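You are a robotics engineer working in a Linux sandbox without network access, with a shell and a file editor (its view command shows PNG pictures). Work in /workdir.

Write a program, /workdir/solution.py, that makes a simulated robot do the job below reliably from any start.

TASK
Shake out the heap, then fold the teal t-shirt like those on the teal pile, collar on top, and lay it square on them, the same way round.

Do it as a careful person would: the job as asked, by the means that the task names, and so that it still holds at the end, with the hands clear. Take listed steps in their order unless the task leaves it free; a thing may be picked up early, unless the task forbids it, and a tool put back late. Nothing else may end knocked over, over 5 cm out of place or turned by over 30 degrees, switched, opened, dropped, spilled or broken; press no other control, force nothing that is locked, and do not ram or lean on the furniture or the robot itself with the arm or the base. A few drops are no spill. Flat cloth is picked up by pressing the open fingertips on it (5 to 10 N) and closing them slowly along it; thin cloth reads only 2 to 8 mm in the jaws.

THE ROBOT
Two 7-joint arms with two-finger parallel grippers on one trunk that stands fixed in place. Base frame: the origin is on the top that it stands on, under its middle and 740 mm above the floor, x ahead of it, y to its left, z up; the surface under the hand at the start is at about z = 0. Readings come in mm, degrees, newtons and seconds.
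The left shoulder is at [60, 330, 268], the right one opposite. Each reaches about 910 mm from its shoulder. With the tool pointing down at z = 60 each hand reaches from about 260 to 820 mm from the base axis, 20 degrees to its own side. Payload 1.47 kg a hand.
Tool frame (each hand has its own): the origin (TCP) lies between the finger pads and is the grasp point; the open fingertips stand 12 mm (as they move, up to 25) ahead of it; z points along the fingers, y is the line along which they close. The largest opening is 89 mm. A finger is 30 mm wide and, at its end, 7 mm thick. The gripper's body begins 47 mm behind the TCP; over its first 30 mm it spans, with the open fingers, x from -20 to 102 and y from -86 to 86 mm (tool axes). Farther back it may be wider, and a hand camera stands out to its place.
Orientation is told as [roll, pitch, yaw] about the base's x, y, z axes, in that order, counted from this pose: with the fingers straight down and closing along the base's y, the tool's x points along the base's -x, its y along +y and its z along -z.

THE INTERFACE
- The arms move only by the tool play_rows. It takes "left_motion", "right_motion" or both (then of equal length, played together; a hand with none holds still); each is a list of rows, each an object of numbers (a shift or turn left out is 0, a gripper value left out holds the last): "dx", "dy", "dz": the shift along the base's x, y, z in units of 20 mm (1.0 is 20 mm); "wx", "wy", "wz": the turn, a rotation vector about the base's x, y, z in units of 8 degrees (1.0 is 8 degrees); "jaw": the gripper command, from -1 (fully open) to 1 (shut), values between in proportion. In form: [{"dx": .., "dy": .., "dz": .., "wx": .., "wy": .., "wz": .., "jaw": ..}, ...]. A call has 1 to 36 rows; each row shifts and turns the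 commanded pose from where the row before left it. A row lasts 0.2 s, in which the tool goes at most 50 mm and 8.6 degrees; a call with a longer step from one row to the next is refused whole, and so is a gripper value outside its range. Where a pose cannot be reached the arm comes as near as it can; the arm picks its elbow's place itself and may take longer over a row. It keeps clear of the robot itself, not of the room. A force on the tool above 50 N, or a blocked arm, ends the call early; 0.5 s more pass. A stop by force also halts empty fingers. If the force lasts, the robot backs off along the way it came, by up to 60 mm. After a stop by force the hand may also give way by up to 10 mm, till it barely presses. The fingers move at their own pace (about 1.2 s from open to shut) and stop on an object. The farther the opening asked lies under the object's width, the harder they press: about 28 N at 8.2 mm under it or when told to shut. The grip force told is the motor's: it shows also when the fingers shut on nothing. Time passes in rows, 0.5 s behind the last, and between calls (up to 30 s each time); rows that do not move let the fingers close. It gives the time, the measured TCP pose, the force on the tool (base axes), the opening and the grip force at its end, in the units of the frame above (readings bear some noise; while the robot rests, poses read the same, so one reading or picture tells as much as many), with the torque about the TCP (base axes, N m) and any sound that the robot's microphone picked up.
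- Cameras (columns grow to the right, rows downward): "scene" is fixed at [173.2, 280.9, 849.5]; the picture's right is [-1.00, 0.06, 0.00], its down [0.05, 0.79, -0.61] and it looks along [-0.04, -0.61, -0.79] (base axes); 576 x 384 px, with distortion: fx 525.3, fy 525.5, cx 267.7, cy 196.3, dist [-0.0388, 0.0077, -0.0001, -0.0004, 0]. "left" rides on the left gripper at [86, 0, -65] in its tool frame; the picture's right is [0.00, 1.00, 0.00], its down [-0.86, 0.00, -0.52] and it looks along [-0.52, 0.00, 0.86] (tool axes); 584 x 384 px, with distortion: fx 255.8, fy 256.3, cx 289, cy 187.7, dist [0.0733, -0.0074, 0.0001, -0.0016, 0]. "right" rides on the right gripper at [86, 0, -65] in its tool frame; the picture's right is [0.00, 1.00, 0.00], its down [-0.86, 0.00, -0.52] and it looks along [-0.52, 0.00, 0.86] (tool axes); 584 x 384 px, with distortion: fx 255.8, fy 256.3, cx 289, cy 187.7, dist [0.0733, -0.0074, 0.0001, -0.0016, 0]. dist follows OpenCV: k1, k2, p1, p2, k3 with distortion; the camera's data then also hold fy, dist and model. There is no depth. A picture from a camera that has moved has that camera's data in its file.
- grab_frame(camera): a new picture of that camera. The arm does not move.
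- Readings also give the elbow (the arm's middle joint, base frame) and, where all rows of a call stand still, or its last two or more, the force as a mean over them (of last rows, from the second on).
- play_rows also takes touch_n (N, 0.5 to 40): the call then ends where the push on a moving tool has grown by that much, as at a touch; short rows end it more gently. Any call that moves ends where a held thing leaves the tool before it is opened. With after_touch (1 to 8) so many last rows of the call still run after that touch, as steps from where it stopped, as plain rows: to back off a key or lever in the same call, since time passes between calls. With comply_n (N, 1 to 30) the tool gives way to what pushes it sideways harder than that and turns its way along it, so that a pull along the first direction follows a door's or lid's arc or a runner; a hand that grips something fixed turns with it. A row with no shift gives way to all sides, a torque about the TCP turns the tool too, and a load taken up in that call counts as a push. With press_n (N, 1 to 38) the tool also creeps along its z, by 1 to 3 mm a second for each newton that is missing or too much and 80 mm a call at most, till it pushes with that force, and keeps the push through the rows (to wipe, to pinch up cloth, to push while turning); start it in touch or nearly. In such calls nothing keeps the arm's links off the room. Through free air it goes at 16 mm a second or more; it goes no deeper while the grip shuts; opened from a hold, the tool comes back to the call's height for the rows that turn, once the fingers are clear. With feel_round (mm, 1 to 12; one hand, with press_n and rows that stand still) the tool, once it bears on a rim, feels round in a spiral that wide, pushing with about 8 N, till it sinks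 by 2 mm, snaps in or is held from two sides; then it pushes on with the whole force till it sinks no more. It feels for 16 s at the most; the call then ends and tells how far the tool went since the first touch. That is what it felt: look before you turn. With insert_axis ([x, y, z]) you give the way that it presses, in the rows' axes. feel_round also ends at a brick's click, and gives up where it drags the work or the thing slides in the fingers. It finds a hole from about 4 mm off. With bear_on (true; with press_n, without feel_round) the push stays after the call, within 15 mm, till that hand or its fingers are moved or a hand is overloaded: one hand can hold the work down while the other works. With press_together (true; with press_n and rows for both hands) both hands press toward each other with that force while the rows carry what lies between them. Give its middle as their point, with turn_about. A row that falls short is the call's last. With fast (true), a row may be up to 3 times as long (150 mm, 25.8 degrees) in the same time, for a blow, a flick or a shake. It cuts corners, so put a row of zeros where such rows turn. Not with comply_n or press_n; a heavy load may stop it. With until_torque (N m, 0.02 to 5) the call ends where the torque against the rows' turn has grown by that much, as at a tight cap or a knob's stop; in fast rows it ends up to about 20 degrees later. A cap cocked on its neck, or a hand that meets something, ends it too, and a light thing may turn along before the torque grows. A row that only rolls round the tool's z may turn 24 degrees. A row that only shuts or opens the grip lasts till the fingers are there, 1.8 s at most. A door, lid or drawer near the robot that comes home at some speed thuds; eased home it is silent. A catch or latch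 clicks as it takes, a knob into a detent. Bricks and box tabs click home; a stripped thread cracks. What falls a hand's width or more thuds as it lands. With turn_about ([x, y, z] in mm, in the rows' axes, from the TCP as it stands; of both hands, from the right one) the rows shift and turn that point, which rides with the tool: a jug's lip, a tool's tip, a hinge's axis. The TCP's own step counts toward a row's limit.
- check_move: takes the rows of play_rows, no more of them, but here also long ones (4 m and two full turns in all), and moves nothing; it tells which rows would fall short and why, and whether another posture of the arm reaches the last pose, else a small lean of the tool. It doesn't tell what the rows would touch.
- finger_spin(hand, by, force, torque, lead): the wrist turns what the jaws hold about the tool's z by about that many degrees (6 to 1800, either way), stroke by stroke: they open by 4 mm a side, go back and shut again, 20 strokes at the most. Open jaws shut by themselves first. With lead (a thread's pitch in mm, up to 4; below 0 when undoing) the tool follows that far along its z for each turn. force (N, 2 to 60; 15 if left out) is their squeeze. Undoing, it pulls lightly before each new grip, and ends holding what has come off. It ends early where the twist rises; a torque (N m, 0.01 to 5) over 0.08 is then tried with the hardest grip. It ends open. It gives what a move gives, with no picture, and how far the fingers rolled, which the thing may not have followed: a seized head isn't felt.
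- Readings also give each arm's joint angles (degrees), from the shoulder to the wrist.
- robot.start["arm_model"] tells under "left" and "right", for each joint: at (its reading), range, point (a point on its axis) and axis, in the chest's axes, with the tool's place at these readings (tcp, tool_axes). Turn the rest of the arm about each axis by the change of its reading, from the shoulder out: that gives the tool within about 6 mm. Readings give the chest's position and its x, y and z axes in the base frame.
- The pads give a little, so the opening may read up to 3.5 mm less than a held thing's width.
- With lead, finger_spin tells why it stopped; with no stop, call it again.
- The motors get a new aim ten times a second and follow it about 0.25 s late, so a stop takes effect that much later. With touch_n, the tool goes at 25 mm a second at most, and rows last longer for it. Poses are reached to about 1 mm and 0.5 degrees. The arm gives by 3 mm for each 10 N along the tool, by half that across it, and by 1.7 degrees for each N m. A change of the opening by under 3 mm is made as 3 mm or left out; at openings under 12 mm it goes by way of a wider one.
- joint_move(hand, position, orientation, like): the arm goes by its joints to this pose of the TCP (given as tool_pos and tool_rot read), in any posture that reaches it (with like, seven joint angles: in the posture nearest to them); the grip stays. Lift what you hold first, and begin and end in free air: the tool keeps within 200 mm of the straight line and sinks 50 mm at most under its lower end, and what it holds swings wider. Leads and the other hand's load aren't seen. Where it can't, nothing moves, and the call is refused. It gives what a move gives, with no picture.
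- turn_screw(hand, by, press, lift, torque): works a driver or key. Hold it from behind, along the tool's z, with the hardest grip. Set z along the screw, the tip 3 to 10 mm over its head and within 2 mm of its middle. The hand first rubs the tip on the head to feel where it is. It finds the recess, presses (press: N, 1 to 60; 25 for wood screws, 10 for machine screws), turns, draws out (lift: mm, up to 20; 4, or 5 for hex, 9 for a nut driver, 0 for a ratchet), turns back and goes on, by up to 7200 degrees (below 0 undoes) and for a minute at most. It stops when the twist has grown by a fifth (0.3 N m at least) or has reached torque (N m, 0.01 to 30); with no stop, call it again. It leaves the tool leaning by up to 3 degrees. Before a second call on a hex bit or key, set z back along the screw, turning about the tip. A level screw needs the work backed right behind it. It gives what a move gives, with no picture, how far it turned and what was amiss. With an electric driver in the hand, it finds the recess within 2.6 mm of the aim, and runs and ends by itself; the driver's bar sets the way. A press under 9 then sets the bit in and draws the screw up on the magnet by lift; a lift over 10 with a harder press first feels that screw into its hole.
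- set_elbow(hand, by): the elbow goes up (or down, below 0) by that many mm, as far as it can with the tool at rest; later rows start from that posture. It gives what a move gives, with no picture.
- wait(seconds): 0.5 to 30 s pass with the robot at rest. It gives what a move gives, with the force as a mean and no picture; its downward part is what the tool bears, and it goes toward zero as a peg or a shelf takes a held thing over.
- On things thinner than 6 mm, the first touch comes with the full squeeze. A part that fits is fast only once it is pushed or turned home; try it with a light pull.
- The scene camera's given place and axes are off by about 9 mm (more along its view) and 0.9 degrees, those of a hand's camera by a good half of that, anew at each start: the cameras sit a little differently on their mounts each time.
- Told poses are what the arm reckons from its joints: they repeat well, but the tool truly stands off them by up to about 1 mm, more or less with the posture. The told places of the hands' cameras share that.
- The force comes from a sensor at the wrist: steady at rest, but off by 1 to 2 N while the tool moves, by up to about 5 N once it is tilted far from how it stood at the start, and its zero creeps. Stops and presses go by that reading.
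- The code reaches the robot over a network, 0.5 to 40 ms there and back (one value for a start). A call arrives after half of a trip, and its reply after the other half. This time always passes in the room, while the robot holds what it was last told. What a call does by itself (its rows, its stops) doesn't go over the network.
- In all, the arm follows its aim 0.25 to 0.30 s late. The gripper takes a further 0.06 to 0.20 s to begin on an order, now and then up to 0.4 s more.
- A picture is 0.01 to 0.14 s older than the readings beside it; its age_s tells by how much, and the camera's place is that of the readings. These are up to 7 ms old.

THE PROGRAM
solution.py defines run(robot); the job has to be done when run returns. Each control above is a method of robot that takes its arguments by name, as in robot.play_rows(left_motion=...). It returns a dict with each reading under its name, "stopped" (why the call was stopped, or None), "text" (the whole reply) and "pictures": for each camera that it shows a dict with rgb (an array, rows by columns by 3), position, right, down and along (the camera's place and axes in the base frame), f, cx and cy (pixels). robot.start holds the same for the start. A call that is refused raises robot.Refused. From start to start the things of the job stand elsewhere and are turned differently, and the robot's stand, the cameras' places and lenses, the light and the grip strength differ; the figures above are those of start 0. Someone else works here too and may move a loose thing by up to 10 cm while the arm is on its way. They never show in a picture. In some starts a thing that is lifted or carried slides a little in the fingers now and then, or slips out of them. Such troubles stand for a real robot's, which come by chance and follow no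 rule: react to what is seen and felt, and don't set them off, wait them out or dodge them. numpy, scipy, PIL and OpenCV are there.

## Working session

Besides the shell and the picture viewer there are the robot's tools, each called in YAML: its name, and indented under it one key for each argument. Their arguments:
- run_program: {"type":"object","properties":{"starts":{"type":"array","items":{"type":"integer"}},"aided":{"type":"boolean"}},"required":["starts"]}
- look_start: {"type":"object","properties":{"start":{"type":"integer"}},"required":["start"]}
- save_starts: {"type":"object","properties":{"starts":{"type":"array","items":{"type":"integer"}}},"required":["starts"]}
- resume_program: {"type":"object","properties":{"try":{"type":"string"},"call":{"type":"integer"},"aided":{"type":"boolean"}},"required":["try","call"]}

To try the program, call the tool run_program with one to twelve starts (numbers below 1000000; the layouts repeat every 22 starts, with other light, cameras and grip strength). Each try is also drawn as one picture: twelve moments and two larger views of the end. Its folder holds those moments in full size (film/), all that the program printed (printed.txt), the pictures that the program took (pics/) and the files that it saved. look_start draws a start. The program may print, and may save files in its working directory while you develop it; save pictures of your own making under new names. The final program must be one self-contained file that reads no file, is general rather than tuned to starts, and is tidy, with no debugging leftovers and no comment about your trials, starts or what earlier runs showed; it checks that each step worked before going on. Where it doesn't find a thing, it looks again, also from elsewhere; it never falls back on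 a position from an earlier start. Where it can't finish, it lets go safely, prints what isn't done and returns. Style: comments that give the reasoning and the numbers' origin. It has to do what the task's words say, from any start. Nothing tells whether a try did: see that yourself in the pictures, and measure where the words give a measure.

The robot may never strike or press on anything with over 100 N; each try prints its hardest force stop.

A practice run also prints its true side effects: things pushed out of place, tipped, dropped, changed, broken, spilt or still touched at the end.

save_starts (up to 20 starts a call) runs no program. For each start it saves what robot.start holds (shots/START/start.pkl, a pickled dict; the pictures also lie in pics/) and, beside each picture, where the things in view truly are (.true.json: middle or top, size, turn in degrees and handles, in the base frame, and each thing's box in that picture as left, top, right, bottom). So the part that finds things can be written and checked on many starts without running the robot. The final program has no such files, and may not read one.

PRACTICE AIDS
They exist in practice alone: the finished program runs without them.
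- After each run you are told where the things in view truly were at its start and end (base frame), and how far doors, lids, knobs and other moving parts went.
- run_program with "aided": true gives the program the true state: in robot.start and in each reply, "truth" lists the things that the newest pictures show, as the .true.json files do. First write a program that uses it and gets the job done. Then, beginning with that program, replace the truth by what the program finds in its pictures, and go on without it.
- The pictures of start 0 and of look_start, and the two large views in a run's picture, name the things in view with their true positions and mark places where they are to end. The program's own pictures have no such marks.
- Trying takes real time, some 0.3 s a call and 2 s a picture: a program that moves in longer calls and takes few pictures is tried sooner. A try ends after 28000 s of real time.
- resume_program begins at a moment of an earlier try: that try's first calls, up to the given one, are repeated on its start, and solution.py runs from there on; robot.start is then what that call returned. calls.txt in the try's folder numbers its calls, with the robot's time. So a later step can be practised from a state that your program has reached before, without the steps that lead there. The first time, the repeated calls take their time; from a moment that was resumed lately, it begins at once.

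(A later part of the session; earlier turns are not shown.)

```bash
        return np.c_[flat, np.ones(len(flat))]

    def plan(self, z):
        """The picture as a map of the level z; black where it shows nothing."""
        uv = self.pixel(np.dstack([MAP_X, MAP_Y, np.full(MAP_X.shape, z)])).astype(np.float32)
        return cv2.remap(self.smooth, uv[..., 0], uv[..., 1], cv2.INTER_LINEAR)


def teal(plan):
    red, green = plan[..., 0], plan[..., 1]
    return (green - red) / (green + red + 20) > 0.2


def orange(plan):
    red, green = plan[..., 0], plan[..., 1]
    return (red - green) / (green + red + 20) > 0.15


def yellow(plan):
    green, blue = plan[..., 1], plan[..., 2]
    return ((green - blue) / (green + blue + 20) > 0.2) & ~orange(plan) & ~teal(plan)


def cells(xy):
    return (np.asarray(xy, float) - [MAP_X[0, 0], MAP_Y[0, 0]]) / CELL


def places(mask):
    return np.c_[MAP_X[mask], MAP_Y[mask]]


def disc(centre, radius):
    return np.hypot(MAP_X - centre[0], MAP_Y - centre[1]) < radius


def patches(mask, least):
    """The mask's connected parts of at least so many square mm, the largest first, with their holes filled."""
    labels, n = ndi.label(ndi.binary_opening(mask))
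    sizes = np.bincount(labels.ravel())[1:] * CELL ** 2
    return [ndi.binary_fill_holes(labels == i + 1) for i in np.argsort(-sizes) if sizes[i] >= least]


def outline(mask):
    rings = cv2.findContours(mask.astype(np.uint8), cv2.RETR_EXTERNAL, cv2.CHAIN_APPROX_NONE)[0]
    return max(rings, key=len)[:, 0, ::-1] * CELL + [MAP_X[0, 0], MAP_Y[0, 0]]


def drawn(polygon, shape=MAP_X.shape):
    """A polygon, given in cells, as a mask."""
    canvas = np.zeros(shape, np.uint8)
    return cv2.fillPoly(canvas, [np.round(polygon[:, ::-1] * 16).astype(np.int32)], 1, shift=4) > 0


def read(field, xy):
    return ndi.map_coordinates(field.astype(np.float32, copy=False), cells(np.atleast_2d(xy)).T, order=1, mode="nearest", output=float)


def inside_by(mask):
    """Distance from a mask's edge in mm, above 0 within it."""
    mask = mask.astype(np.uint8)
    inner, outer = (cv2.distanceTransform(m, cv2.DIST_L2, 5) for m in (mask, 1 - mask))
    return cv2.GaussianBlur(CELL * (inner - outer - (mask - np.float32(0.5))), (0, 0), 1)


def mount_error(pictures):
    """How a hand's camera is turned and shifted on its mount, and the points that its pictures share."""
    views = [View(p) for p in pictures]
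    sift, marks = cv2.SIFT_create(contrastThreshold=0.02, enable_precise_upscale=True), []
    for view in views:
        grey = cv2.normalize(cv2.cvtColor(view.rgb, cv2.COLOR_RGB2GRAY), None, 0, 255, cv2.NORM_MINMAX)
        keys, looks = sift.detectAndCompute(grey, None)
        pixels = np.array([k.pt for k in keys])
        marks.append((pixels, view.rays(pixels), np.sqrt(looks / looks.sum(1, keepdims=True))))
    pairs = [(i, j, *marks[i][1][m.queryIdx], *marks[j][1][m.trainIdx])
             for i, j in itertools.combinations(range(len(views)), 2)
             for m, second in cv2.BFMatcher().knnMatch(marks[i][2], marks[j][2], k=2)
             if m.distance < 0.75 * second.distance and norm(marks[i][0][m.queryIdx] - marks[j][0][m.trainIdx]) > 6]
    pairs = np.array(pairs).reshape(-1, 8)
    first, second = pairs[:, :2].astype(int).T
    eyes, axes = np.array([v.at for v in views]), np.array([v.axes for v in views])

    def meeting(mount):
        eye = eyes + mount[3:] @ axes
        a, b = (np.einsum("ni,nij->nj", rays @ turned(mount[:3]).T, axes[k])
                for rays, k in ((pairs[:, 2:5], first), (pairs[:, 5:], second)))
        normal, base = np.cross(a, b), eye[second] - eye[first]
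        size = norm(normal) + 1e-9
        distance = (np.cross(base, b) * normal).sum(1) / size ** 2
        return (base * normal).sum(1) / size, eye[first] + distance[:, None] * a, distance, size

    mount = np.zeros(6)
    miss, _, distance, _ = meeting(mount)
    sound = (np.abs(miss) < 40) & (distance > 150) & (distance < 1000)
    for scale in (8, 2, 0.7):
        mount = least_squares(lambda m: np.r_[meeting(m)[0][sound], 2 * m[:3], 0.3 * m[3:]], mount, loss="cauchy", f_scale=scale).x
    miss, points, _, size = meeting(mount)
    return mount, points[sound & (np.abs(miss) < 1.5) & (size > 0.2)]
E
cat > dev/c_shape.py <<'E'
from b_view import *

# The flat shirt in its own axes: u across from the middle, v down from the neck's two points.
NECK, SHOULDER, CUFF_TOP, CUFF_LOW, ARMPIT, HEM = np.array([[57, 0], [150, 46], [264, 113], [214, 211], [173, 198], [173, 468.0]])
LENGTH = HEM[1]
MIDDLE = np.array([0.0, 215.0])


def both_sides(half):
    half = np.array(half)
    return np.vstack([[0, 14], half, half[::-1] * [-1, 1]])


def along(polygon, step=8.0):
    """Evenly spaced points on a polygon's edge."""
    ring = np.vstack([polygon, polygon[:1]])
    run = np.r_[0, np.cumsum(norm(np.diff(ring, axis=0)))]
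    marks = np.arange(0, run[-1], step)
    return np.c_[np.interp(marks, run, ring[:, 0]), np.interp(marks, run, ring[:, 1])]


SHIRT = both_sides([NECK, SHOULDER, CUFF_TOP, CUFF_LOW, ARMPIT, HEM])
BODY = both_sides([NECK, SHOULDER, ARMPIT, HEM])
EDGE = along(SHIRT, 6)


class Sight:
    """What a picture from above shows of the shirt."""

    def __init__(self, mask, known, printed):
        self.mask, self.known, self.printed = mask, known, printed
        self.field = inside_by(mask)
        self.sure = inside_by(known)

    def corners(self):
        """The outline's corners: tip, outward direction and sharpness (0 at a straight edge, 1 at a right angle)."""
        ring, cloth = outline(self.mask), places(self.mask)
        filled = 0
        for radius in (11, 22):
            round_ = cv2.getStructuringElement(cv2.MORPH_ELLIPSE, (2 * radius + 1,) * 2).astype(np.float32)
            filled = filled + read(cv2.filter2D(self.mask.astype(np.float32), -1, round_ / round_.sum()), ring) / 2
        sharp = 4 * (0.53 - filled)
        peaks = (sharp == ndi.maximum_filter1d(sharp, 25, mode="wrap")) & (sharp > 0.2) & (read(self.sure, ring) > 10)
        return [(tip, unit(tip - cloth[norm(cloth - tip) < 40].mean(0)), s) for tip, s in zip(ring[peaks], sharp[peaks])]


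class Lie:
    """How the shirt lies: flat but for one straight fold."""

    def __init__(self, turn, offset, x, y, facing):
        self.numbers = np.array([turn, offset, x, y, facing], float)
        self.turn, self.offset, self.origin, self.frame = rotation(turn), offset, np.array([x, y]), rotation(facing)
        self.match = 0.0

    def beyond(self, uv):
        """Shirt points in the fold's axes: how far from it (below 0 on the flap), how far along it."""
        return (np.atleast_2d(uv) - MIDDLE) @ self.turn.T + [self.offset, 0]

    def place(self, uv):
        q = self.beyond(uv)
        return np.c_[np.abs(q[:, 0]), q[:, 1]] @ self.frame.T + self.origin

    def direction(self, uv, step):
        """On the table, the direction of a step from a shirt point."""
        return unit(self.place(uv + unit(step))[0] - self.place(uv)[0])

    def covered(self, uv):
        """How deep each point lies within the part on the fold's other side."""
        twins = (self.beyond(uv) * [-1, 1] - [self.offset, 0]) @ self.turn + MIDDLE
        return np.array([cv2.pointPolygonTest(SHIRT.astype(np.float32), (u, v), True) for u, v in twins.tolist()])

    def crease(self):
        """The fold's two ends as shirt points, the left one first."""
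        q = self.beyond(EDGE)
        on = np.abs(q[:, 0]) < max(q[:, 0].min(), 0) + 14
        return EDGE[on][[q[on, 1].argmax(), q[on, 1].argmin()]]

    def mask(self):
        q = self.beyond(SHIRT)
        far = (MAP_X - self.origin[0]) * self.frame[0, 0] + (MAP_Y - self.origin[1]) * self.frame[1, 0] > 0
        return far & (drawn(cells(q @ self.frame.T + self.origin)) | drawn(cells(q * [-1, 1] @ self.frame.T + self.origin)))

    def refined(self, sight):
        lie = self
        for scale in (12, 5):
            bare = EDGE[(lie.covered(EDGE) < 0) & (read(sight.sure, lie.place(EDGE)) > 6)]
            crease = np.c_[np.zeros(30), np.linspace(*lie.beyond(lie.crease())[:, 1], 30)]
            crease = crease[read(sight.sure, crease @ lie.frame.T + lie.origin) > 6]
            start = lie.numbers

            def miss(numbers):
                trial = Lie(*numbers)
                points = np.vstack([trial.place(bare), crease @ trial.frame.T + trial.origin])
                return np.r_[read(sight.field, points), [0.2, 0.1, 0.1, 0.1, 1.0] * (numbers - start)]

            lie = Lie(*least_squares(miss, start, loss="cauchy", f_scale=scale, x_scale=[1, 4, 4, 4, 1], max_nfev=30).x)
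        model = lie.mask()
        lie.match = (model & sight.mask & sight.known).sum() / max(1, ((model | sight.mask) & sight.known).sum())
        return lie

    def spot(self, sight, uv, reach=95.0):
        """Where a shirt point lies, by the outline near it, or None if that isn't seen lying free."""
        near = EDGE[norm(EDGE - uv) < reach]
        points = self.place(near)
        points = points[(self.covered(near) < 0) & (read(sight.sure, points) > 4)]
        if self.covered(uv)[0] > -22 or len(points) < 0.5 * len(near):
            return None
        shift = np.zeros(2)
        for scale in (10, 3):
            shift = least_squares(lambda t: np.r_[read(sight.field, points + t), 0.15 * t], shift, loss="cauchy", f_scale=scale).x
        agree = np.mean(np.abs(read(sight.field, points + shift)) < 7)
        xy = self.place(uv)[0] + shift
        note("spot", np.array(uv), xy, shift, agree)
        return xy if agree > 0.6 and norm(shift) < 45 and read(sight.field, xy)[0] > 5 else None


class Matcher:
    STEP, DEEP, WIDE = 8.0, 68, 84

    def __init__(self):
        lies, excess, due = [], [], []
        for turn in range(0, 360, 5):
            for offset in range(0, 290, 10):
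                lie = Lie(turn, offset, 0, 0, 0)
                ends = lie.beyond(lie.crease())
                if np.ptp(ends[:, 1]) > 180 and ends[:, 0].min() < 14:
                    mid = ends[:, 1].mean()
                    whole, body = (self.raster(lie.beyond(p) - [0, mid]) for p in (SHIRT, BODY))
                    lies.append((turn, offset, mid, np.ptp(ends[:, 1])))
                    due.append(0.5 * (whole + body))
                    excess.append(1 - whole - due[-1])
        self.lies, self.excess, self.due = np.array(lies), np.array(excess, np.float32), np.array(due, np.float32)

    def raster(self, q):
        fine = drawn(q / (self.STEP / 2) + [2 * self.DEEP - 0.5, self.WIDE - 0.5], (4 * self.DEEP, 2 * self.WIDE))
        fine = fine[2 * self.DEEP:] | fine[:2 * self.DEEP][::-1]
        return fine.reshape(self.DEEP, 2, self.WIDE, 2).mean((1, 3), dtype=np.float32).ravel()

    def fit(self, sight, left, right):
        """The lie that best explains a sight, with its fold near the line between these two points."""
        origin, facing = (left + right) / 2, heading(left - right) - 90
        b, a = np.meshgrid(np.arange(-7, self.DEEP + 7) + 0.5, np.arange(-8, self.WIDE + 8) - self.WIDE / 2 + 0.5, indexing="ij")
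        grid = self.STEP * np.c_[b.ravel(), a.ravel()] @ rotation(facing).T + origin
        seen, known = (read(ndi.uniform_filter(m.astype(np.float32), 4), grid).reshape(b.shape).astype(np.float32)
                       for m in (sight.mask & sight.known, sight.known))
        shifts = np.array(list(itertools.product(range(15), range(17))))
        seen_at, known_at = (np.array([m[i:i + self.DEEP, j:j + self.WIDE].ravel() for i, j in shifts]) for m in (seen, known))
        shifts = self.STEP * (shifts - [7, 8])
        cost = self.excess @ seen_at.T + self.due @ known_at.T + (seen.sum() - seen_at.sum(1))
        cost += (norm(shifts) / 10) ** 2 + ((self.lies[:, 3:] - norm(left - right) - 45) / 15) ** 2
        found = []
        for _ in range(3):
            k, s = np.unravel_index(cost.argmin(), cost.shape)
            turn, offset, mid, _ = self.lies[k]
            found.append(Lie(turn, offset, *(origin + rotation(facing) @ (shifts[s] - [0, mid])), facing).refined(sight))
            cost[np.abs(wrap(self.lies[:, 0] - turn)) <= 20] = np.inf
        return max(found, key=lambda lie: lie.match)


class Block:
    """A folded garment's rectangle: middle, the heading of its length, and length and width."""

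    def __init__(self, mask, lengthwise):
        cloth = places(mask)
        angle = cv2.minAreaRect(outline(mask).astype(np.float32))[2]
        self.heading = lengthwise + (angle - lengthwise + 45) % 90 - 45
        self.frame = rotation(self.heading)
        local = cloth @ self.frame
        low, high = np.percentile(local, [1.5, 98.5], axis=0)
        self.middle, self.size = self.frame @ (low + high) / 2, (high - low) / 0.97
        self.filled = len(cloth) * CELL ** 2 / self.size.prod()
        self.sticks_out = (np.abs(local - (low + high) / 2) - self.size / 2).max()

    def point(self, ahead, aside):
        return self.middle + self.frame @ [ahead, aside]

    def mask(self, margin):
        corners = np.array([[1, 1], [1, -1], [-1, -1], [-1, 1]]) * (self.size / 2 + margin)
        return drawn(cells(corners @ self.frame.T + self.middle))

    def __repr__(self):
        return f"<{np.round(self.middle)} {self.heading:.1f} {np.round(self.size)} {self.filled:.2f} {self.sticks_out:.0f}>"
E
cat > dev/d_cell.py <<'E'
from c_shape import *


def looking_down(p, yaw):
    """The hand's camera looks 31 degrees off the fingers, so this lean sets it straight down."""
    return Pose(p, yaw, -31 * way(yaw))


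def ready(hand):
    return Pose([300, 270 * SIDE[hand], 290], 90 * SIDE[hand])


def overhead(hand):
    return looking_down([280, 170 * SIDE[hand], 530], 90 * SIDE[hand])


class Grip:
    """Where to pinch, along which heading the jaws shut, by how many degrees that may be off, and from what opening."""

    def __init__(self, xy, across, play, opening=56.0):
        self.xy, self.across, self.play, self.opening = np.array(xy, float), across, play, opening


class Cell:
    """The work place, and the looks and grips that all steps use."""

    def __init__(self, robot):
        self.robot, self.arms = robot, Arms(robot)
        self.mount = {h: np.zeros(6) for h in HANDS}
        self.far, self.pile = None, None
        self.held = []

    def picture(self, hand):
        reply = self.robot.grab_frame(camera=hand)
        note("look", reply["pictures"][hand], reply.get("truth"), self.mount[hand])
        return reply["pictures"][hand]

    def look(self, hand):
        return View(self.picture(hand), self.mount[hand])

    def survey(self):
        arms, points = self.arms, []
        arms.swing("right", ready("right").but(by=[0, -100, 100]))
        for hand in HANDS:
            s, pictures = SIDE[hand], [self.robot.start["pictures"][hand]]
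            arms.swing(hand, looking_down([380, 160 * s, 420], 30 * s))
            pictures.append(self.picture(hand))
            for pose in (Pose([330, 20 * s, 380], 90 * s, (20, -31 * s)), overhead(hand), looking_down([380, 100 * s, 420], 150 * s)):
                arms.go({hand: pose})
                pictures.append(self.picture(hand))
            self.mount[hand], shared = mount_error(pictures)
            points.append(shared)
            arms.go({hand: ready(hand).but(by=[0, 60 * s, 60])})
        x, _, z = np.vstack(points).T
        feet = (x - 0.57 * z)[(z > 15) & (z < 270) & (x > 380)]
        self.far = np.median(feet)
        note("survey", self.mount["left"], self.mount["right"], self.far, len(feet))

    def pile_view(self):
        above = np.array([260.0, -520.0]) if self.pile is None else np.clip(self.pile.middle, [200, -540], [320, -440])
        self.arms.go({"right": [looking_down([330, -400, 390], -190), looking_down(at(above + [0, 40], 380), -270)]})
        return self.look("right")

    def find_pile(self, z=38.0):
        plan = self.pile_view().plan(z)
        for mask in patches(teal(plan), 30000):
            print_ = places(yellow(plan) & mask)
            block = Block(mask, 0)
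            if len(print_) > 300 and block.filled > 0.88:
                self.pile = Block(mask, heading(block.middle - print_.mean(0)))
                note("pile", self.pile, print_.mean(0))
                return self.pile
        raise Trouble("the pile isn't seen")

    def sight(self, hand, unsure=None):
        """The shirt as a hand sees it from where it is."""
        view = self.look(hand)
        plan = view.plan(5.0)
        known = (MAP_X < self.far + 12) & ~self.pile.mask(14) & (plan.sum(2) > 0)
        shown = known.copy()
        other = self.arms.pose[OTHER[hand]]
        for centre, radius in zip(other.points(BALLS[:, :3]), BALLS[:, 3]):
            if centre[2] < view.at[2] - 100:
                scale = view.at[2] / (view.at[2] - centre[2])
                known &= ~disc(view.at + scale * (centre - view.at), 1.25 * scale * radius)
        found = patches((teal(plan) | yellow(plan)) & shown, 6000)
        if not found:
            raise Trouble("the shirt isn't seen")
        printed = (yellow(plan) & ndi.binary_erosion(found[0], iterations=3)).sum() * CELL ** 2
        return Sight(found[0], known if unsure is None else known & ~unsure, printed)

    def roomy(self, pose, opening):
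        """Whether the gripper's body clears the table and the leaflets."""
        wide = 44 + opening / 2
        x, _, z = pose.points([[-20, wide, -47], [-20, -wide, -47], [20, wide, -47], [20, -wide, -47], [102, 30, -47],
                               [102, -30, -47], [15, opening / 2 + 8, 22], [-15, opening / 2 + 8, 22],
                               [15, -opening / 2 - 8, 22], [-15, -opening / 2 - 8, 22]]).T
        return z[:6].min() > 14 and (x - 0.57 * np.maximum(z, 0)).max() < self.far - 5

    def pinch_poses(self, hand, grip, yaw_wanted):
        """The tool poses for a grip with their costs, the most natural first."""
        foot, found = self.arms.foot[hand], []
        reach, easy_yaw = norm(grip.xy - foot), heading(grip.xy - foot) + 180 * SIDE[hand]
        for half, off, tilt in itertools.product(range(-4, 5), np.unique(grip.play * np.linspace(-1, 1, 5)),
                                                 (0, 12, -12, 22, -22, 32, -32)):
            yaw = grip.across - 90 + 180 * half + off
            if abs(yaw - easy_yaw) > 158:
                continue
            lean = np.radians(abs(tilt))
            pose = Pose(at(grip.xy, 10 + 21 * np.cos(lean) + 15 * np.sin(lean)), yaw, tilt * way(yaw))
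            wrist = norm(pose.back(269).p[:2] - foot)
            if 185 < wrist < 720 and wrist > min(reach - 30, 330) and self.roomy(pose, grip.opening):
                found.append((abs(yaw - yaw_wanted) / 70 + abs(off) / 20 + abs(tilt) / 14 + max(0, 225 - wrist) / 15, pose))
        return sorted(found, key=lambda option: option[0])

    def plan_pinch(self, grips, yaws, then):
        """Poses for the grips from which the paths that then(poses) gives can be gone, or None."""
        options = [self.pinch_poses(h, g, yaws[h])[:12] for h, g in grips.items()]
        tried = 0
        for choice in sorted(itertools.product(*options), key=lambda c: sum(cost for cost, _ in c)):
            poses = dict(self.arms.pose, **{h: pose for h, (_, pose) in zip(grips, choice)})
            if hands_apart(*poses.values()) < 15:
                continue
            after = then(poses)
            paths = {h: (approach(poses[h]) if h in grips else [poses[h]] * 2) + after[h] for h in after}
            if self.arms.can(paths):
                return {h: poses[h] for h in grips}
            tried += 1
            if tried == 10:
                break
        return None

    def pinch(self, poses, grips):
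        note("pinch", poses)
        self.arms.go({h: approach(p) for h, p in poses.items()}, {h: grips[h].opening for h in poses})
        self.arms.play({h: [{}, {}, {"jaw": 1}, {}] for h in poses}, press_n=5)
        self.held += list(poses)
        self.check_grips()

    def check_grips(self):
        empty = [h for h in self.held if self.arms.gap(h) < 1.2]
        if empty:
            raise Trouble(f"the {empty[0]} hand holds no cloth")

    def let_go(self, hands, opening=48.0):
        self.arms.fingers({h: max(opening, self.arms.gap(h)) for h in hands})
        self.held = [h for h in self.held if h not in hands]

    def withdraw(self, goals):
        """Takes empty hands up and out of the work to these poses."""
        arms = self.arms
        for out in (90, 40):
            paths = {h: [arms.pose[h].back(out), arms.pose[h].toward(goal, 0.5).but(z=max(220, arms.pose[h].p[2])), goal]
                     for h, goal in goals.items()}
            if arms.can(paths) and arms.move(paths):
                return
        for h in sorted(goals, key=lambda h: norm(arms.pose[h].p[:2] - arms.foot[h])):
            outward = at(unit(arms.pose[h].p[:2] - arms.foot[h]), 0)
            for step in (120 * UP, 90 * outward + 90 * UP, 90 * outward + 30 * UP, 40 * UP):
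                if arms.pose[h].p[2] < 130 and arms.can({h: arms.pose[h].but(by=step)}):
                    arms.move({h: arms.pose[h].but(by=step)})
            if not arms.swing(h, ready(h)):
                raise Trouble(f"the {h} arm can't get clear")
        arms.go(goals)


def approach(pose):
    return [pose.back(130), pose]
E
cat > dev/e_job.py <<'E'
from d_cell import *

HALF = 107.0
HANG_Z = 535.0


def on_side(u, v, side):
    return np.array([side * u, v], float)


def corner_grip(tip, outward):
    return Grip(tip - 20 * outward, heading(outward) + 90, 40, 52)


class Job(Cell):
    def __init__(self, robot):
        super().__init__(robot)
        self.matcher = Matcher()
        self.line = None
        self.towel_home = None
        self.flap_on_top = False

    # ---- the towel
    def find_towel(self, near):
        found = patches(orange(self.look("left").plan(25.0)) & disc(near, 260), 5000)
        return places(found[0]).mean(0) if found else None

    def move_towel(self, source, goal):
        arms, grasp = self.arms, Pose(at(source, 36), 90)
        arms.go({"left": [grasp.but(z=200), grasp.but(z=90), grasp]}, {"left": OPEN})
        arms.fingers({"left": 0})
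        ends = [grasp.but(p=at(p - [30, 0], 130)) for p in (source, goal)]
        arms.go({"left": ends + [grasp.but(p=at(goal, 70)), grasp.but(p=at(goal, 42))]})
        arms.fingers({"left": OPEN})
        arms.go({"left": grasp.but(p=at(goal, 170))})

    def clear_towel(self):
        self.arms.go({"left": overhead("left"), "right": ready("right")})
        self.towel_home = self.find_towel([self.far - 100, 0])
        self.parking = np.array([self.far - 130, 460])
        note("towel", self.towel_home)
        self.move_towel(self.towel_home, self.parking)

    def return_towel(self):
        self.withdraw({"left": looking_down(at(self.parking + [0, -20], 330), 90), "right": ready("right")})
        self.move_towel(self.find_towel(self.parking), self.towel_home)
        self.arms.go({"left": overhead("left")})
        note("towel back", self.find_towel(self.towel_home), self.towel_home)

    # ---- shaking out
    def shake(self):
        self.arms.play({h: [{"dz": -4}, {"dz": 4}] * 3 + [{}] for h in self.held}, fast=True)
        self.check_grips()

    def trail_path(self, hand, pose):
        s, x = SIDE[hand], min(300, self.far - 170)
        return [pose.back(60), Pose([x, 0.5 * pose.p[1], 330], 90 * s, (0, -10 * s)), Pose([x, -40 * s, 660], 90 * s, (0, -50 * s))]

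    def trail(self):
        """Shakes the shirt by one hand and draws it out along the table."""
        arms, (hand,) = self.arms, self.held
        s, x = SIDE[hand], min(300, self.far - 170)
        aside = Pose([330, -380 * s, 400], -90 * s, (0, 20 * s))
        path = self.trail_path(hand, arms.pose[hand])
        self.withdraw({OTHER[hand]: aside})
        arms.go({hand: path})
        self.shake()
        arms.go({hand: [Pose([x, -200 * s, 560], 90 * s, (0, -50 * s)), Pose([x, 60 * s, 400], 90 * s, (0, -35 * s)),
                        Pose([x, 300 * s, 130], 90 * s, (0, -15 * s))]})
        self.line = None

    def hang_paths(self, poses, span=None):
        a, b = (poses[h].p[:2] for h in HANDS)
        span = max(norm(a - b), 245) if span is None else span
        paths = {h: [poses[h].back(70)] for h in HANDS}
        for s, z in ((0.25, 210), (0.65, 360), (1, HANG_Z)):
            middle = (1 - s) * (a + b) / 2 + s * np.array([self.far - 45, self.centre_y()])
            half = ((1 - s) * norm(a - b) + s * span) / 2 * way(90 + (1 - s) * wrap(heading(a - b) - 90))
            for h in HANDS:
                paths[h].append(poses[h].toward(Pose(poses[h].p, 90 * SIDE[h]), s).but(p=at(middle + SIDE[h] * half, z)))
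        return paths

    def centre_y(self):
        pile = places(self.pile.mask(0))
        return float(np.clip(pile[:, 1].max() + 262, 0, 30))

    def span(self):
        return norm(self.arms.pose["left"].p - self.arms.pose["right"].p)

    def hang(self):
        arms = self.arms
        arms.go(self.hang_paths(arms.pose))
        self.check_grips()
        apart = (610 - self.span()) / 2
        slack = arms.move({h: arms.pose[h].but(by=[0, SIDE[h] * apart, 0]) for h in HANDS}, step=5, touch_n=1.5)
        self.check_grips()
        if slack:
            raise Trouble("the shirt doesn't come taut")
        arms.go({h: arms.pose[h].but(by=[0, -SIDE[h] * 7, 0]) for h in HANDS})
        self.shake()

    def lay(self, depth, hem_hand=None):
        arms, span = self.arms, self.span()
        depth = depth or (350 if span > 440 else 460)
        start = self.far - 20
        tilt = 0 if hem_hand is None else 22 * SIDE[hem_hand]
        for keep_off in (0, 15, 35, 60, 100, 150):
            y = {h: self.centre_y() + SIDE[h] * span / 2 + 0.4 * tilt for h in HANDS}
            least = max(np.interp(abs(y[h]), [150, 200, 222, 240, 260], [80, 82, 125, 200, 225]) - SIDE[h] * tilt for h in HANDS)
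            end = max(least + keep_off, start - depth - 25)
            rest = max(0, depth - (start - end))
            paths = {}
            for h in HANDS:
                def pose(x, z, lean):
                    return Pose([x + SIDE[h] * tilt, y[h], z], 90 * SIDE[h], lean)
                lean = np.array([0, SIDE[h] * np.clip((250 - norm([end + SIDE[h] * tilt, y[h]] - arms.foot[h])) / 4.5, 0, 25)])
                paths[h] = [pose(start, depth + 5, (0, 0)), pose((start + end) / 2 - 12, (depth + rest) / 2 + 15, lean / 2),
                            pose(end + 8, rest + 50, lean), pose(end + 8, 42, lean)]
            if arms.can({h: p + [p[-1].back(90)] for h, p in paths.items()}):
                break
        else:
            raise Trouble("no room to lay the shirt down")
        note("lay", span, depth, end, rest)
        arms.go(paths, step=36)
        self.check_grips()
        self.line = {h: arms.pose[h].p[:2] - [rest + 20, 0] for h in HANDS}
        self.slack = rest

    def look_down(self):
        hand = OTHER[self.held[0]] if self.held else "left"
        goals = {hand: overhead(hand)} if self.held else {"left": overhead("left"), "right": ready("right")}
        if any(norm(self.arms.pose[h].p - goal.p) > 5 for h, goal in goals.items()):
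            self.withdraw(goals)
        unsure = None
        if self.line and self.slack > 30:
            unsure = MAP_X < max(p[0] for p in self.line.values()) + self.slack + 40
        return self.sight(hand, unsure)

    def pairs(self, sight, lie):
        """Holds that a lie offers, the best first: name, shirt points to pinch, depth of the hanging shirt."""
        kept = lie.crease()[HANDS.index(self.held[0])] if self.held else None
        sides = sorted((1, -1), key=lambda s: -lie.beyond(on_side(HALF, 240, s))[0, 0])
        for s in sides:
            yield "fold", [on_side(HALF, LENGTH - 22, s), on_side(HALF, 50, s)], HALF + CUFF_TOP[0]
        for s in sides:
            if kept is not None and norm(kept - on_side(*HEM, s)) < 90:
                yield "side", [on_side(HALF, 50, s)], 400
            yield "side", [on_side(145, LENGTH - 22, s), on_side(HALF, 50, s)], 400
        for s in sides:
            if kept is not None and s * kept[0] > 40 and kept[1] < 220:
                yield "side", [on_side(145, LENGTH - 22, s)], min(s * kept[0], 230) + 250
        yield "hem", [on_side(150, LENGTH - 22, s) for s in sides], 450

    def try_pair(self, grips):
        """Pinches with one hand or both, so that both hold the shirt; says whether the arms could."""
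        if len(grips) == 1:
            keeper = self.held[0]
            orders = [{OTHER[keeper]: grips[0]}]
        else:
            orders = [dict(zip(HANDS, order)) for order in (grips, grips[::-1])]
        for order in orders:
            xy = {h: order[h].xy if h in order else self.arms.pose[h].p[:2] for h in HANDS}
            turn = wrap(heading(xy["left"] - xy["right"]) - 90)
            if abs(turn) > 100 or norm(xy["left"] - xy["right"]) < 235:
                continue
            if len(order) == 2 and self.held:
                keeper = self.held[0]
                self.let_go([keeper])
                self.withdraw({keeper: ready(keeper)})
            poses = self.plan_pinch(order, {h: 90 * SIDE[h] + turn for h in order}, self.hang_paths)
            if poses:
                self.pinch(poses, order)
                return True
        return False

    def take_known(self, sight, lie):
        for name, points, depth in self.pairs(sight, lie):
            if len(points) == 1 and not self.held:
                continue
            spots = [lie.spot(sight, uv) for uv in points]
            if any(xy is None for xy in spots):
                continue
            across = [heading(lie.direction(uv, [1, 0] if name != "hem" else [0, 1])) for uv in points]
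            if self.try_pair([Grip(xy, a, 0 if name == "fold" else 40) for xy, a in zip(spots, across)]):
                note("hold", name, points)
                hem = [xy for uv, xy in zip(points, spots) if uv[1] > 400]
                nearest = min(HANDS, key=lambda h: norm(self.arms.pose[h].p[:2] - (hem or spots)[0]))
                self.hang()
                self.lay(depth, None if name == "hem" else nearest if hem else OTHER[nearest])
                self.let_go(self.held[:1] if name == "hem" else HANDS)
                self.flap_on_top = name == "fold" and lie.direction(points[0], [points[0][0], 0])[0] > 0.7
                return True
        return False

    def take_corner(self, sight):
        """Takes the most promising corner with the free hand, or with the nearer one."""
        corners = sight.corners()
        if self.held:
            keeper = self.held[0]
            kept = self.arms.pose[keeper].p
            pull = 0.3 if self.line else 1.0
            corners.sort(key=lambda c: -(pull * norm(at(c[0], 0) - kept) + 70 * min(c[2], 1.2) + (0.6 * c[0][0] if self.line else 0)))
            note("corners", [(np.round(c[0]).tolist(), round(c[2], 2)) for c in corners])
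            for tip, outward, _ in corners[:3]:
                if self.try_pair([corner_grip(tip, outward)]):
                    self.hang()
                    self.lay(None)
                    self.let_go([keeper])
                    return
            self.put_down()
        middle = places(sight.mask).mean(0)
        corners.sort(key=lambda c: -(norm(c[0] - middle) + 70 * min(c[2], 1.2)))
        for tip, outward, _ in corners[:6]:
            for hand in HANDS if tip[1] > -170 else HANDS[::-1]:
                grips = {hand: corner_grip(tip, outward)}
                poses = self.plan_pinch(grips, {hand: 90 * SIDE[hand]}, lambda p: {hand: self.trail_path(hand, p[hand])[:2]})
                if poses:
                    self.pinch(poses, grips)
                    return self.trail()
        raise Trouble("no corner of the shirt is in reach")

    def put_down(self):
        """Lowers whatever the hands hold and lets go of it."""
        arms = self.arms
        low = {h: arms.pose[h].but(z=70) for h in self.held if arms.pose[h].p[2] > 100 and arms.gap(h) > 1.2}
        for pose in low.values():
            pose.p[0] = np.clip(pose.p[0], 240, self.far - 130)
            pose.p[1] = np.clip(pose.p[1], -200, 260)
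            pose.lean *= 0
        if low and arms.can(low):
            arms.move(low)
        self.let_go(HANDS)
        self.withdraw({h: ready(h) for h in HANDS})

    def first_fold_done(self, sight, lie):
        ends = lie.crease()
        note("first fold?", ends.tolist(), sight.printed, self.flap_on_top)
        return (self.flap_on_top and sight.printed < 150 and lie.match > 0.88 and ends[0, 0] * ends[1, 0] > 0
                and np.abs(np.abs(ends[:, 0]) - HALF).max() < 30)

    def spread(self):
        for _ in range(14):
            try:
                sight = self.look_down()
                lie = self.matcher.fit(sight, *self.line.values()) if self.line else None
                note("lie", sight, lie)
                if lie and self.first_fold_done(sight, lie):
                    return sight, lie
                self.flap_on_top = False
                if not (lie and lie.match > 0.8 and self.take_known(sight, lie)):
                    self.take_corner(sight)
            except Trouble as why:
                note("trouble", why)
                self.line, self.flap_on_top = None, False
                self.put_down()
        raise Trouble("the shirt didn't come to lie open")

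    # ---- folding
    def fold_over(self, grips, goals, lean):
        """Pinches, carries each grip over on an arc to its goal and lets go there."""
        def arcs(poses):
            paths = {}
            for h in HANDS:
                a, b = poses[h], goals[h]
                radius = norm(b - a.p[:2]) / 2
                end = Pose(at(b, 42), a.yaw, lean[h])
                paths[h] = [a.toward(end, (1 - np.cos(t)) / 2).but(by=0.8 * radius * np.sin(t) * UP)
                            for t in np.radians(np.arange(22.5, 181, 22.5))]
            return paths

        turn = wrap(heading(grips["left"].xy - grips["right"].xy) - 90)
        poses = self.plan_pinch(grips, {h: 90 * SIDE[h] + turn for h in HANDS},
                                lambda p: {h: path + [path[-1].back(90)] for h, path in arcs(p).items()})
        if not poses:
            raise Trouble("the arms can't make the fold")
        self.pinch(poses, grips)
        self.arms.go(arcs(poses), step=24)
        self.check_grips()
        self.let_go(HANDS, 40)

    def second_fold(self, sight, lie):
        side = -np.sign(lie.crease()[0, 0])
        points = [on_side(157, LENGTH - 24, side), on_side(240, 124, side)]
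        spots = [lie.spot(sight, uv) for uv in points]
        if any(xy is None for xy in spots):
            raise Trouble("the shirt's free side doesn't lie flat")
        out = lie.direction(points[0], [side, 0])
        first = np.abs(lie.crease()[:, 0]).mean()
        half = HALF + 0.3 * (HALF - first)
        grips = [Grip(spots[0], heading(out), 0, 44), Grip(spots[1], heading(out) + 90, 40, 48)]
        goals = [xy - out * (2 * (abs(uv[0]) - half) - 12) for xy, uv in zip(spots, points)]
        hands = HANDS if spots[0][1] > spots[1][1] else HANDS[::-1]
        self.fold_over(dict(zip(hands, grips)), dict(zip(hands, goals)), dict.fromkeys(HANDS, 15 * out))
        self.line = None
        strip = Block(self.look_down().mask, heading(lie.direction(MIDDLE, [0, -1])))
        note("strip", strip)
        return strip

    def half_fold(self, strip):
        collar = strip.frame[:, 0]
        near_hand = "left" if collar[1] < 0 else "right"
        grips, goals, lean = {}, {}, {}
        for aside in (1, -1):
            hand = near_hand if aside * strip.frame[0, 1] < 0 else OTHER[near_hand]
            aside *= strip.size[1] / 2 - 22
            grips[hand] = Grip(strip.point(20 - strip.size[0] / 2, aside), strip.heading, 0, 52)
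            goals[hand] = strip.point(strip.size[0] / 2 - 34, aside)
            lean[hand] = 20 * collar if hand == near_hand and goals[hand][0] < 190 else np.zeros(2)
        self.fold_over(grips, goals, lean)
        packet = Block(self.look_down().mask, strip.heading)
        note("packet", packet)
        return packet

    def carry(self, packet):
        arms, pile = self.arms, self.pile
        grips = {"right": Grip(packet.point(packet.size[0] / 2 - 30, 0), packet.heading, 0, 64)}
        last_yaw = pile.heading - 270
        turn = wrap(pile.heading - packet.heading - 180 + 180) - 180
        ahead, top = pile.frame[:, 0], 41

        def paths(poses):
            a = poses["right"]
            up = a.but(p=at(packet.point(0, 0), 330))
            return {"right": [a.back(40), a.toward(up, 0.5).but(by=[0, 0, 20]), up,
                              Pose([340, -330, 350], (a.yaw + last_yaw) / 2),
                              Pose([260, -520, 350], last_yaw) if pile.middle[0] < 200 else Pose([300, -380, 350], last_yaw),
                              Pose(at(pile.point(-122, 0), top + 260), last_yaw, -25 * ahead)]}

        poses = self.plan_pinch(grips, {"right": last_yaw - turn}, paths)
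        if not poses:
            raise Trouble("the arm can't carry the shirt")
        self.pinch(poses, grips)
        arms.go(paths(poses), step=35)
        self.check_grips()
        self.picture("right")
        note("scene", self.robot)
        arms.go({"right": [Pose(at(pile.point(a, 0), top + z), last_yaw, -l * ahead)
                           for a, z, l in ((-118, 225, 25), (-60, 195, 28), (40, 120, 35), (100, 35, 40))]}, step=20)
        self.let_go(["right"], 40)
        arms.go({"right": [arms.pose["right"].back(70), arms.pose["right"].back(70).but(z=280)]})
        plan = self.pile_view().plan(58.0)
        note("result", [Block(m, pile.heading) for m in patches(teal(plan), 30000)], pile)


def run(robot):
    job = Job(robot)
    note("job", job)
    try:
        job.survey()
        job.find_pile()
        job.clear_towel()
        job.carry(job.half_fold(job.second_fold(*job.spread())))
    except Trouble as why:
        print("Not done:", why)
        job.put_down()
    job.return_towel()
E
cat > dev/dbg.py <<'E'
import time, pickle, os, sys, numpy as np
import a_base
np.set_printoptions(suppress=True,precision=1,linewidth=170,legacy='1.25')
T0=time.time(); N=[0]; TRUTH=[None]; LOG=[None]; JOB=[None]
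def note(tag,*a):
    if LOG[0] is None: LOG[0]=open('log.txt','w',buffering=1)
    f=LOG[0]
    if tag in('play','swing'):
        l=a[0].reply
        print(f"[{time.time()-T0:.0f}|{l['clock']}|c{a[0].robot._n-1}] {tag}",*a[1:],file=f)
        for h in('left','right'): print('    ',h[0],a[0].measured(h),'F',l[h+'_contact_force'],'gap',l[h+'_finger_gap'],l[h+'_grip_force'],[round(x) for x in l[h+'_joint angles']],file=f)
        ex=[x for x in l['text'].split('\n') if not x.startswith(('left_','right_','chest','clock','left joints','right joints','stops so far'))]
        if ex and not 'changed by as much' in ex[0]: print('  !! ',ex,file=f)
    elif tag=='job': JOB[0]=a[0]
    elif tag=='scene':
        r=a[0].grab_frame(camera='scene'); note('look',r['pictures']['scene'],r.get('truth'),np.zeros(6))
    elif tag=='look':
        N[0]+=1; TRUTH[0]=a[1]
        pickle.dump((a[0],a[1],a[2]),open(f'v{N[0]:03d}.pkl','wb'))
        t=[t for t in a[1] or [] if t['name']=='teal t-shirt']
        j=JOB[0]
        print('look',N[0],f'c{j.robot._n-1}' if j else '',*( [np.array(t[0]['own_corners']).astype(int).tolist(),'neck',t[0]['neck'],t[0]['lies_open']] if t else []),file=f)
        if j: pickle.dump({k:v for k,v in j.__dict__.items() if k not in('robot','arms','matcher')}|{'pose':j.arms.pose},open(f's{N[0]:03d}.pkl','wb'))
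    elif tag=='lie':
        s,l=a
        pickle.dump((np.packbits(s.mask),np.packbits(s.known),s.printed,None if l is None else (l.numbers,l.match)),open(f'l{N[0]:03d}.pkl','wb'))
        print('# lie','area',int(s.mask.sum()*4/1000),'print',s.printed,*([l.numbers,round(l.match,3),l.crease().astype(int).tolist()] if l else []),file=f)
    else: print('#',tag,*[round(float(x),2) if isinstance(x,float) else x for x in a],file=f)
def start_no(): return int(os.getcwd().split('start')[-1].split('_')[0])
a_base.HOOK[0]=note
E
echo "import sys; sys.path.insert(0,'/workdir/dev')
import dbg
from e_job import run" > solution.py
cat > dev/mock.py <<'E'
"""A stand-in robot that only follows rows and replays saved pictures: catches crashes before a real try."""
import sys,pickle,os,numpy as np
sys.path.insert(0,'/workdir/dev')
from a_base import *
class Mock:
    class Refused(Exception): pass
    def __init__(s,start,pics):
        s.start=pickle.load(open(f'/workdir/shots/{start}/start.pkl','rb')); s.r={k:v for k,v in s.start.items() if k not in('pictures','arm_model')}; s.r['stopped']=None; s.r['text']=''; s._n=0; s.pics=list(pics)
        s.R={h:Rotation.from_euler('xyz',s.r[h+'_tool_rot'],degrees=True) for h in HANDS}
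    def play_rows(s,**k):
        s._n+=1; r=dict(s.r); r['stopped']=None
        ls=[len(k[h+'_motion']) for h in HANDS if h+'_motion' in k]; assert len(set(ls))==1 and 1<=ls[0]<=36,ls
        for h in HANDS:
            rows=k.get(h+'_motion',[])
            if 'touch_n' in k: rows=rows[:4]; r['stopped']='changed by as much'
            for w in rows:
                d=20*np.array([w.get(x,0) for x in('dx','dy','dz')]); t=8*np.array([w.get(x,0) for x in('wx','wy','wz')]); m=3 if k.get('fast') else 1
                assert norm(d)<=50*m and norm(t)<=8.6*m,(d,t)
                r[h+'_tool_pos']=list(r[h+'_tool_pos']+d); s.R[h]=Rotation.from_rotvec(t,degrees=True)*s.R[h]
                if 'jaw' in w: r[h+'_finger_gap']=max(4.5,(1-w['jaw'])/2*OPEN)
            r[h+'_tool_rot']=list(s.R[h].as_euler('xyz',degrees=True))
        r['clock']=round(r['clock']+.2*ls[0]+.55,1); s.r=r; return r
    def joint_move(s,hand,position,orientation,like):
        s._n+=1; s.r=dict(s.r); s.r[hand+'_tool_pos']=position; s.r[hand+'_tool_rot']=orientation; s.R[hand]=Rotation.from_euler('xyz',orientation,degrees=True); return s.r
    def check_move(s,**k): s._n+=1; return {'text':'every row is in reach'}
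    def grab_frame(s,camera):
        s._n+=1; p=pickle.load(open(s.pics.pop(0) if len(s.pics)>1 else s.pics[0],'rb')); return {'pictures':{camera:p[0]},'truth':p[1]}
E
mkdir -p /tmp/m && cd /tmp/m && python3 - <<'E' 2>&1 | tail -20
import sys; sys.path.insert(0,'/workdir/dev')
import dbg,mock,e_job
from e_job import *
a='/workdir/runs/012_start0/v%03d.pkl'; b='/workdir/runs/010_start0/v%03d.pkl'
R=mock.Mock(0,[a%i for i in(3,5,1,2,7,8,6,9,11)]+[b%1,b%2,b%3,b%6,'/workdir/runs/010_start9/v006.pkl',b%8,b%6])
job=Job(R); note('job',job)
job.survey(); job.find_pile(); job.clear_towel()
try: job.spread()
except Trouble as e: print(e)
s=job.look_down()
lie=Lie(0,107,120,0,0); import c_shape
m=lie.mask(); s=Sight(m,np.ones_like(m),0); lie=job.matcher.fit(s,np.array([120,200.]),np.array([120,-200.])); print(lie.numbers,lie.match,lie.crease())
job.put_down()
st=job.second_fold(s,lie)
st.middle=np.array([230,0.]);st.size=np.array([468,215.]); p=job.half_fold(st); job.carry(p); job.return_towel()
E
grep -v '^    \|^\[' log.txt | cut -c1-220 | head -90
```

```text
Traceback (most recent call last):
  File "<stdin>", line 7, in <module>
  File "/workdir/dev/d_cell.py", line 73, in find_pile
    raise Trouble("the pile isn't seen")
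a_base.Trouble: the pile isn't seen
  !!  ['']
  !!  ['']
look 1 c2 [[195, -163, 1], [147, -112, 1], [180, 5, 1], [209, -78, 1]] neck [191.0, -87.0, 77.0] 0.17
  !!  ['']
look 2 c4 [[195, -163, 1], [147, -112, 1], [180, 5, 1], [209, -78, 1]] neck [191.0, -87.0, 77.0] 0.17
  !!  ['']
look 3 c6 [[195, -163, 1], [147, -112, 1], [180, 5, 1], [209, -78, 1]] neck [191.0, -87.0, 77.0] 0.17
  !!  ['']
look 4 c8 [[195, -163, 1], [147, -112, 1], [180, 5, 1], [209, -78, 1]] neck [191.0, -87.0, 77.0] 0.17
  !!  ['']
  !!  ['']
look 5 c11 [[195, -163, 1], [147, -112, 1], [180, 5, 1], [209, -78, 1]] neck [191.0, -87.0, 77.0] 0.17
  !!  ['']
look 6 c13 [[195, -163, 1], [147, -112, 1], [180, 5, 1], [209, -78, 1]] neck [191.0, -87.0, 77.0] 0.17
  !!  ['']
look 7 c15 [[195, -163, 1], [147, -112, 1], [180, 5, 1], [209, -78, 1]] neck [191.0, -87.0, 77.0] 0.17
  !!  ['']
look 8 c17 [[195, -163, 1], [147, -112, 1], [180, 5, 1], [209, -78, 1]] neck [191.0, -87.0, 77.0] 0.17
  !!  ['']
# survey [-0.   0.1 -0.2  1.2 -3.1 -4.8] [-0.4  0.8 -0.4  1.2 -1.4 -3.4] 487.67 1902
  !!  ['']
look 9 c20 [[195, -163, 1], [147, -112, 1], [180, 5, 1], [209, -78, 1]] neck [191.0, -87.0, 77.0] 0.17
```

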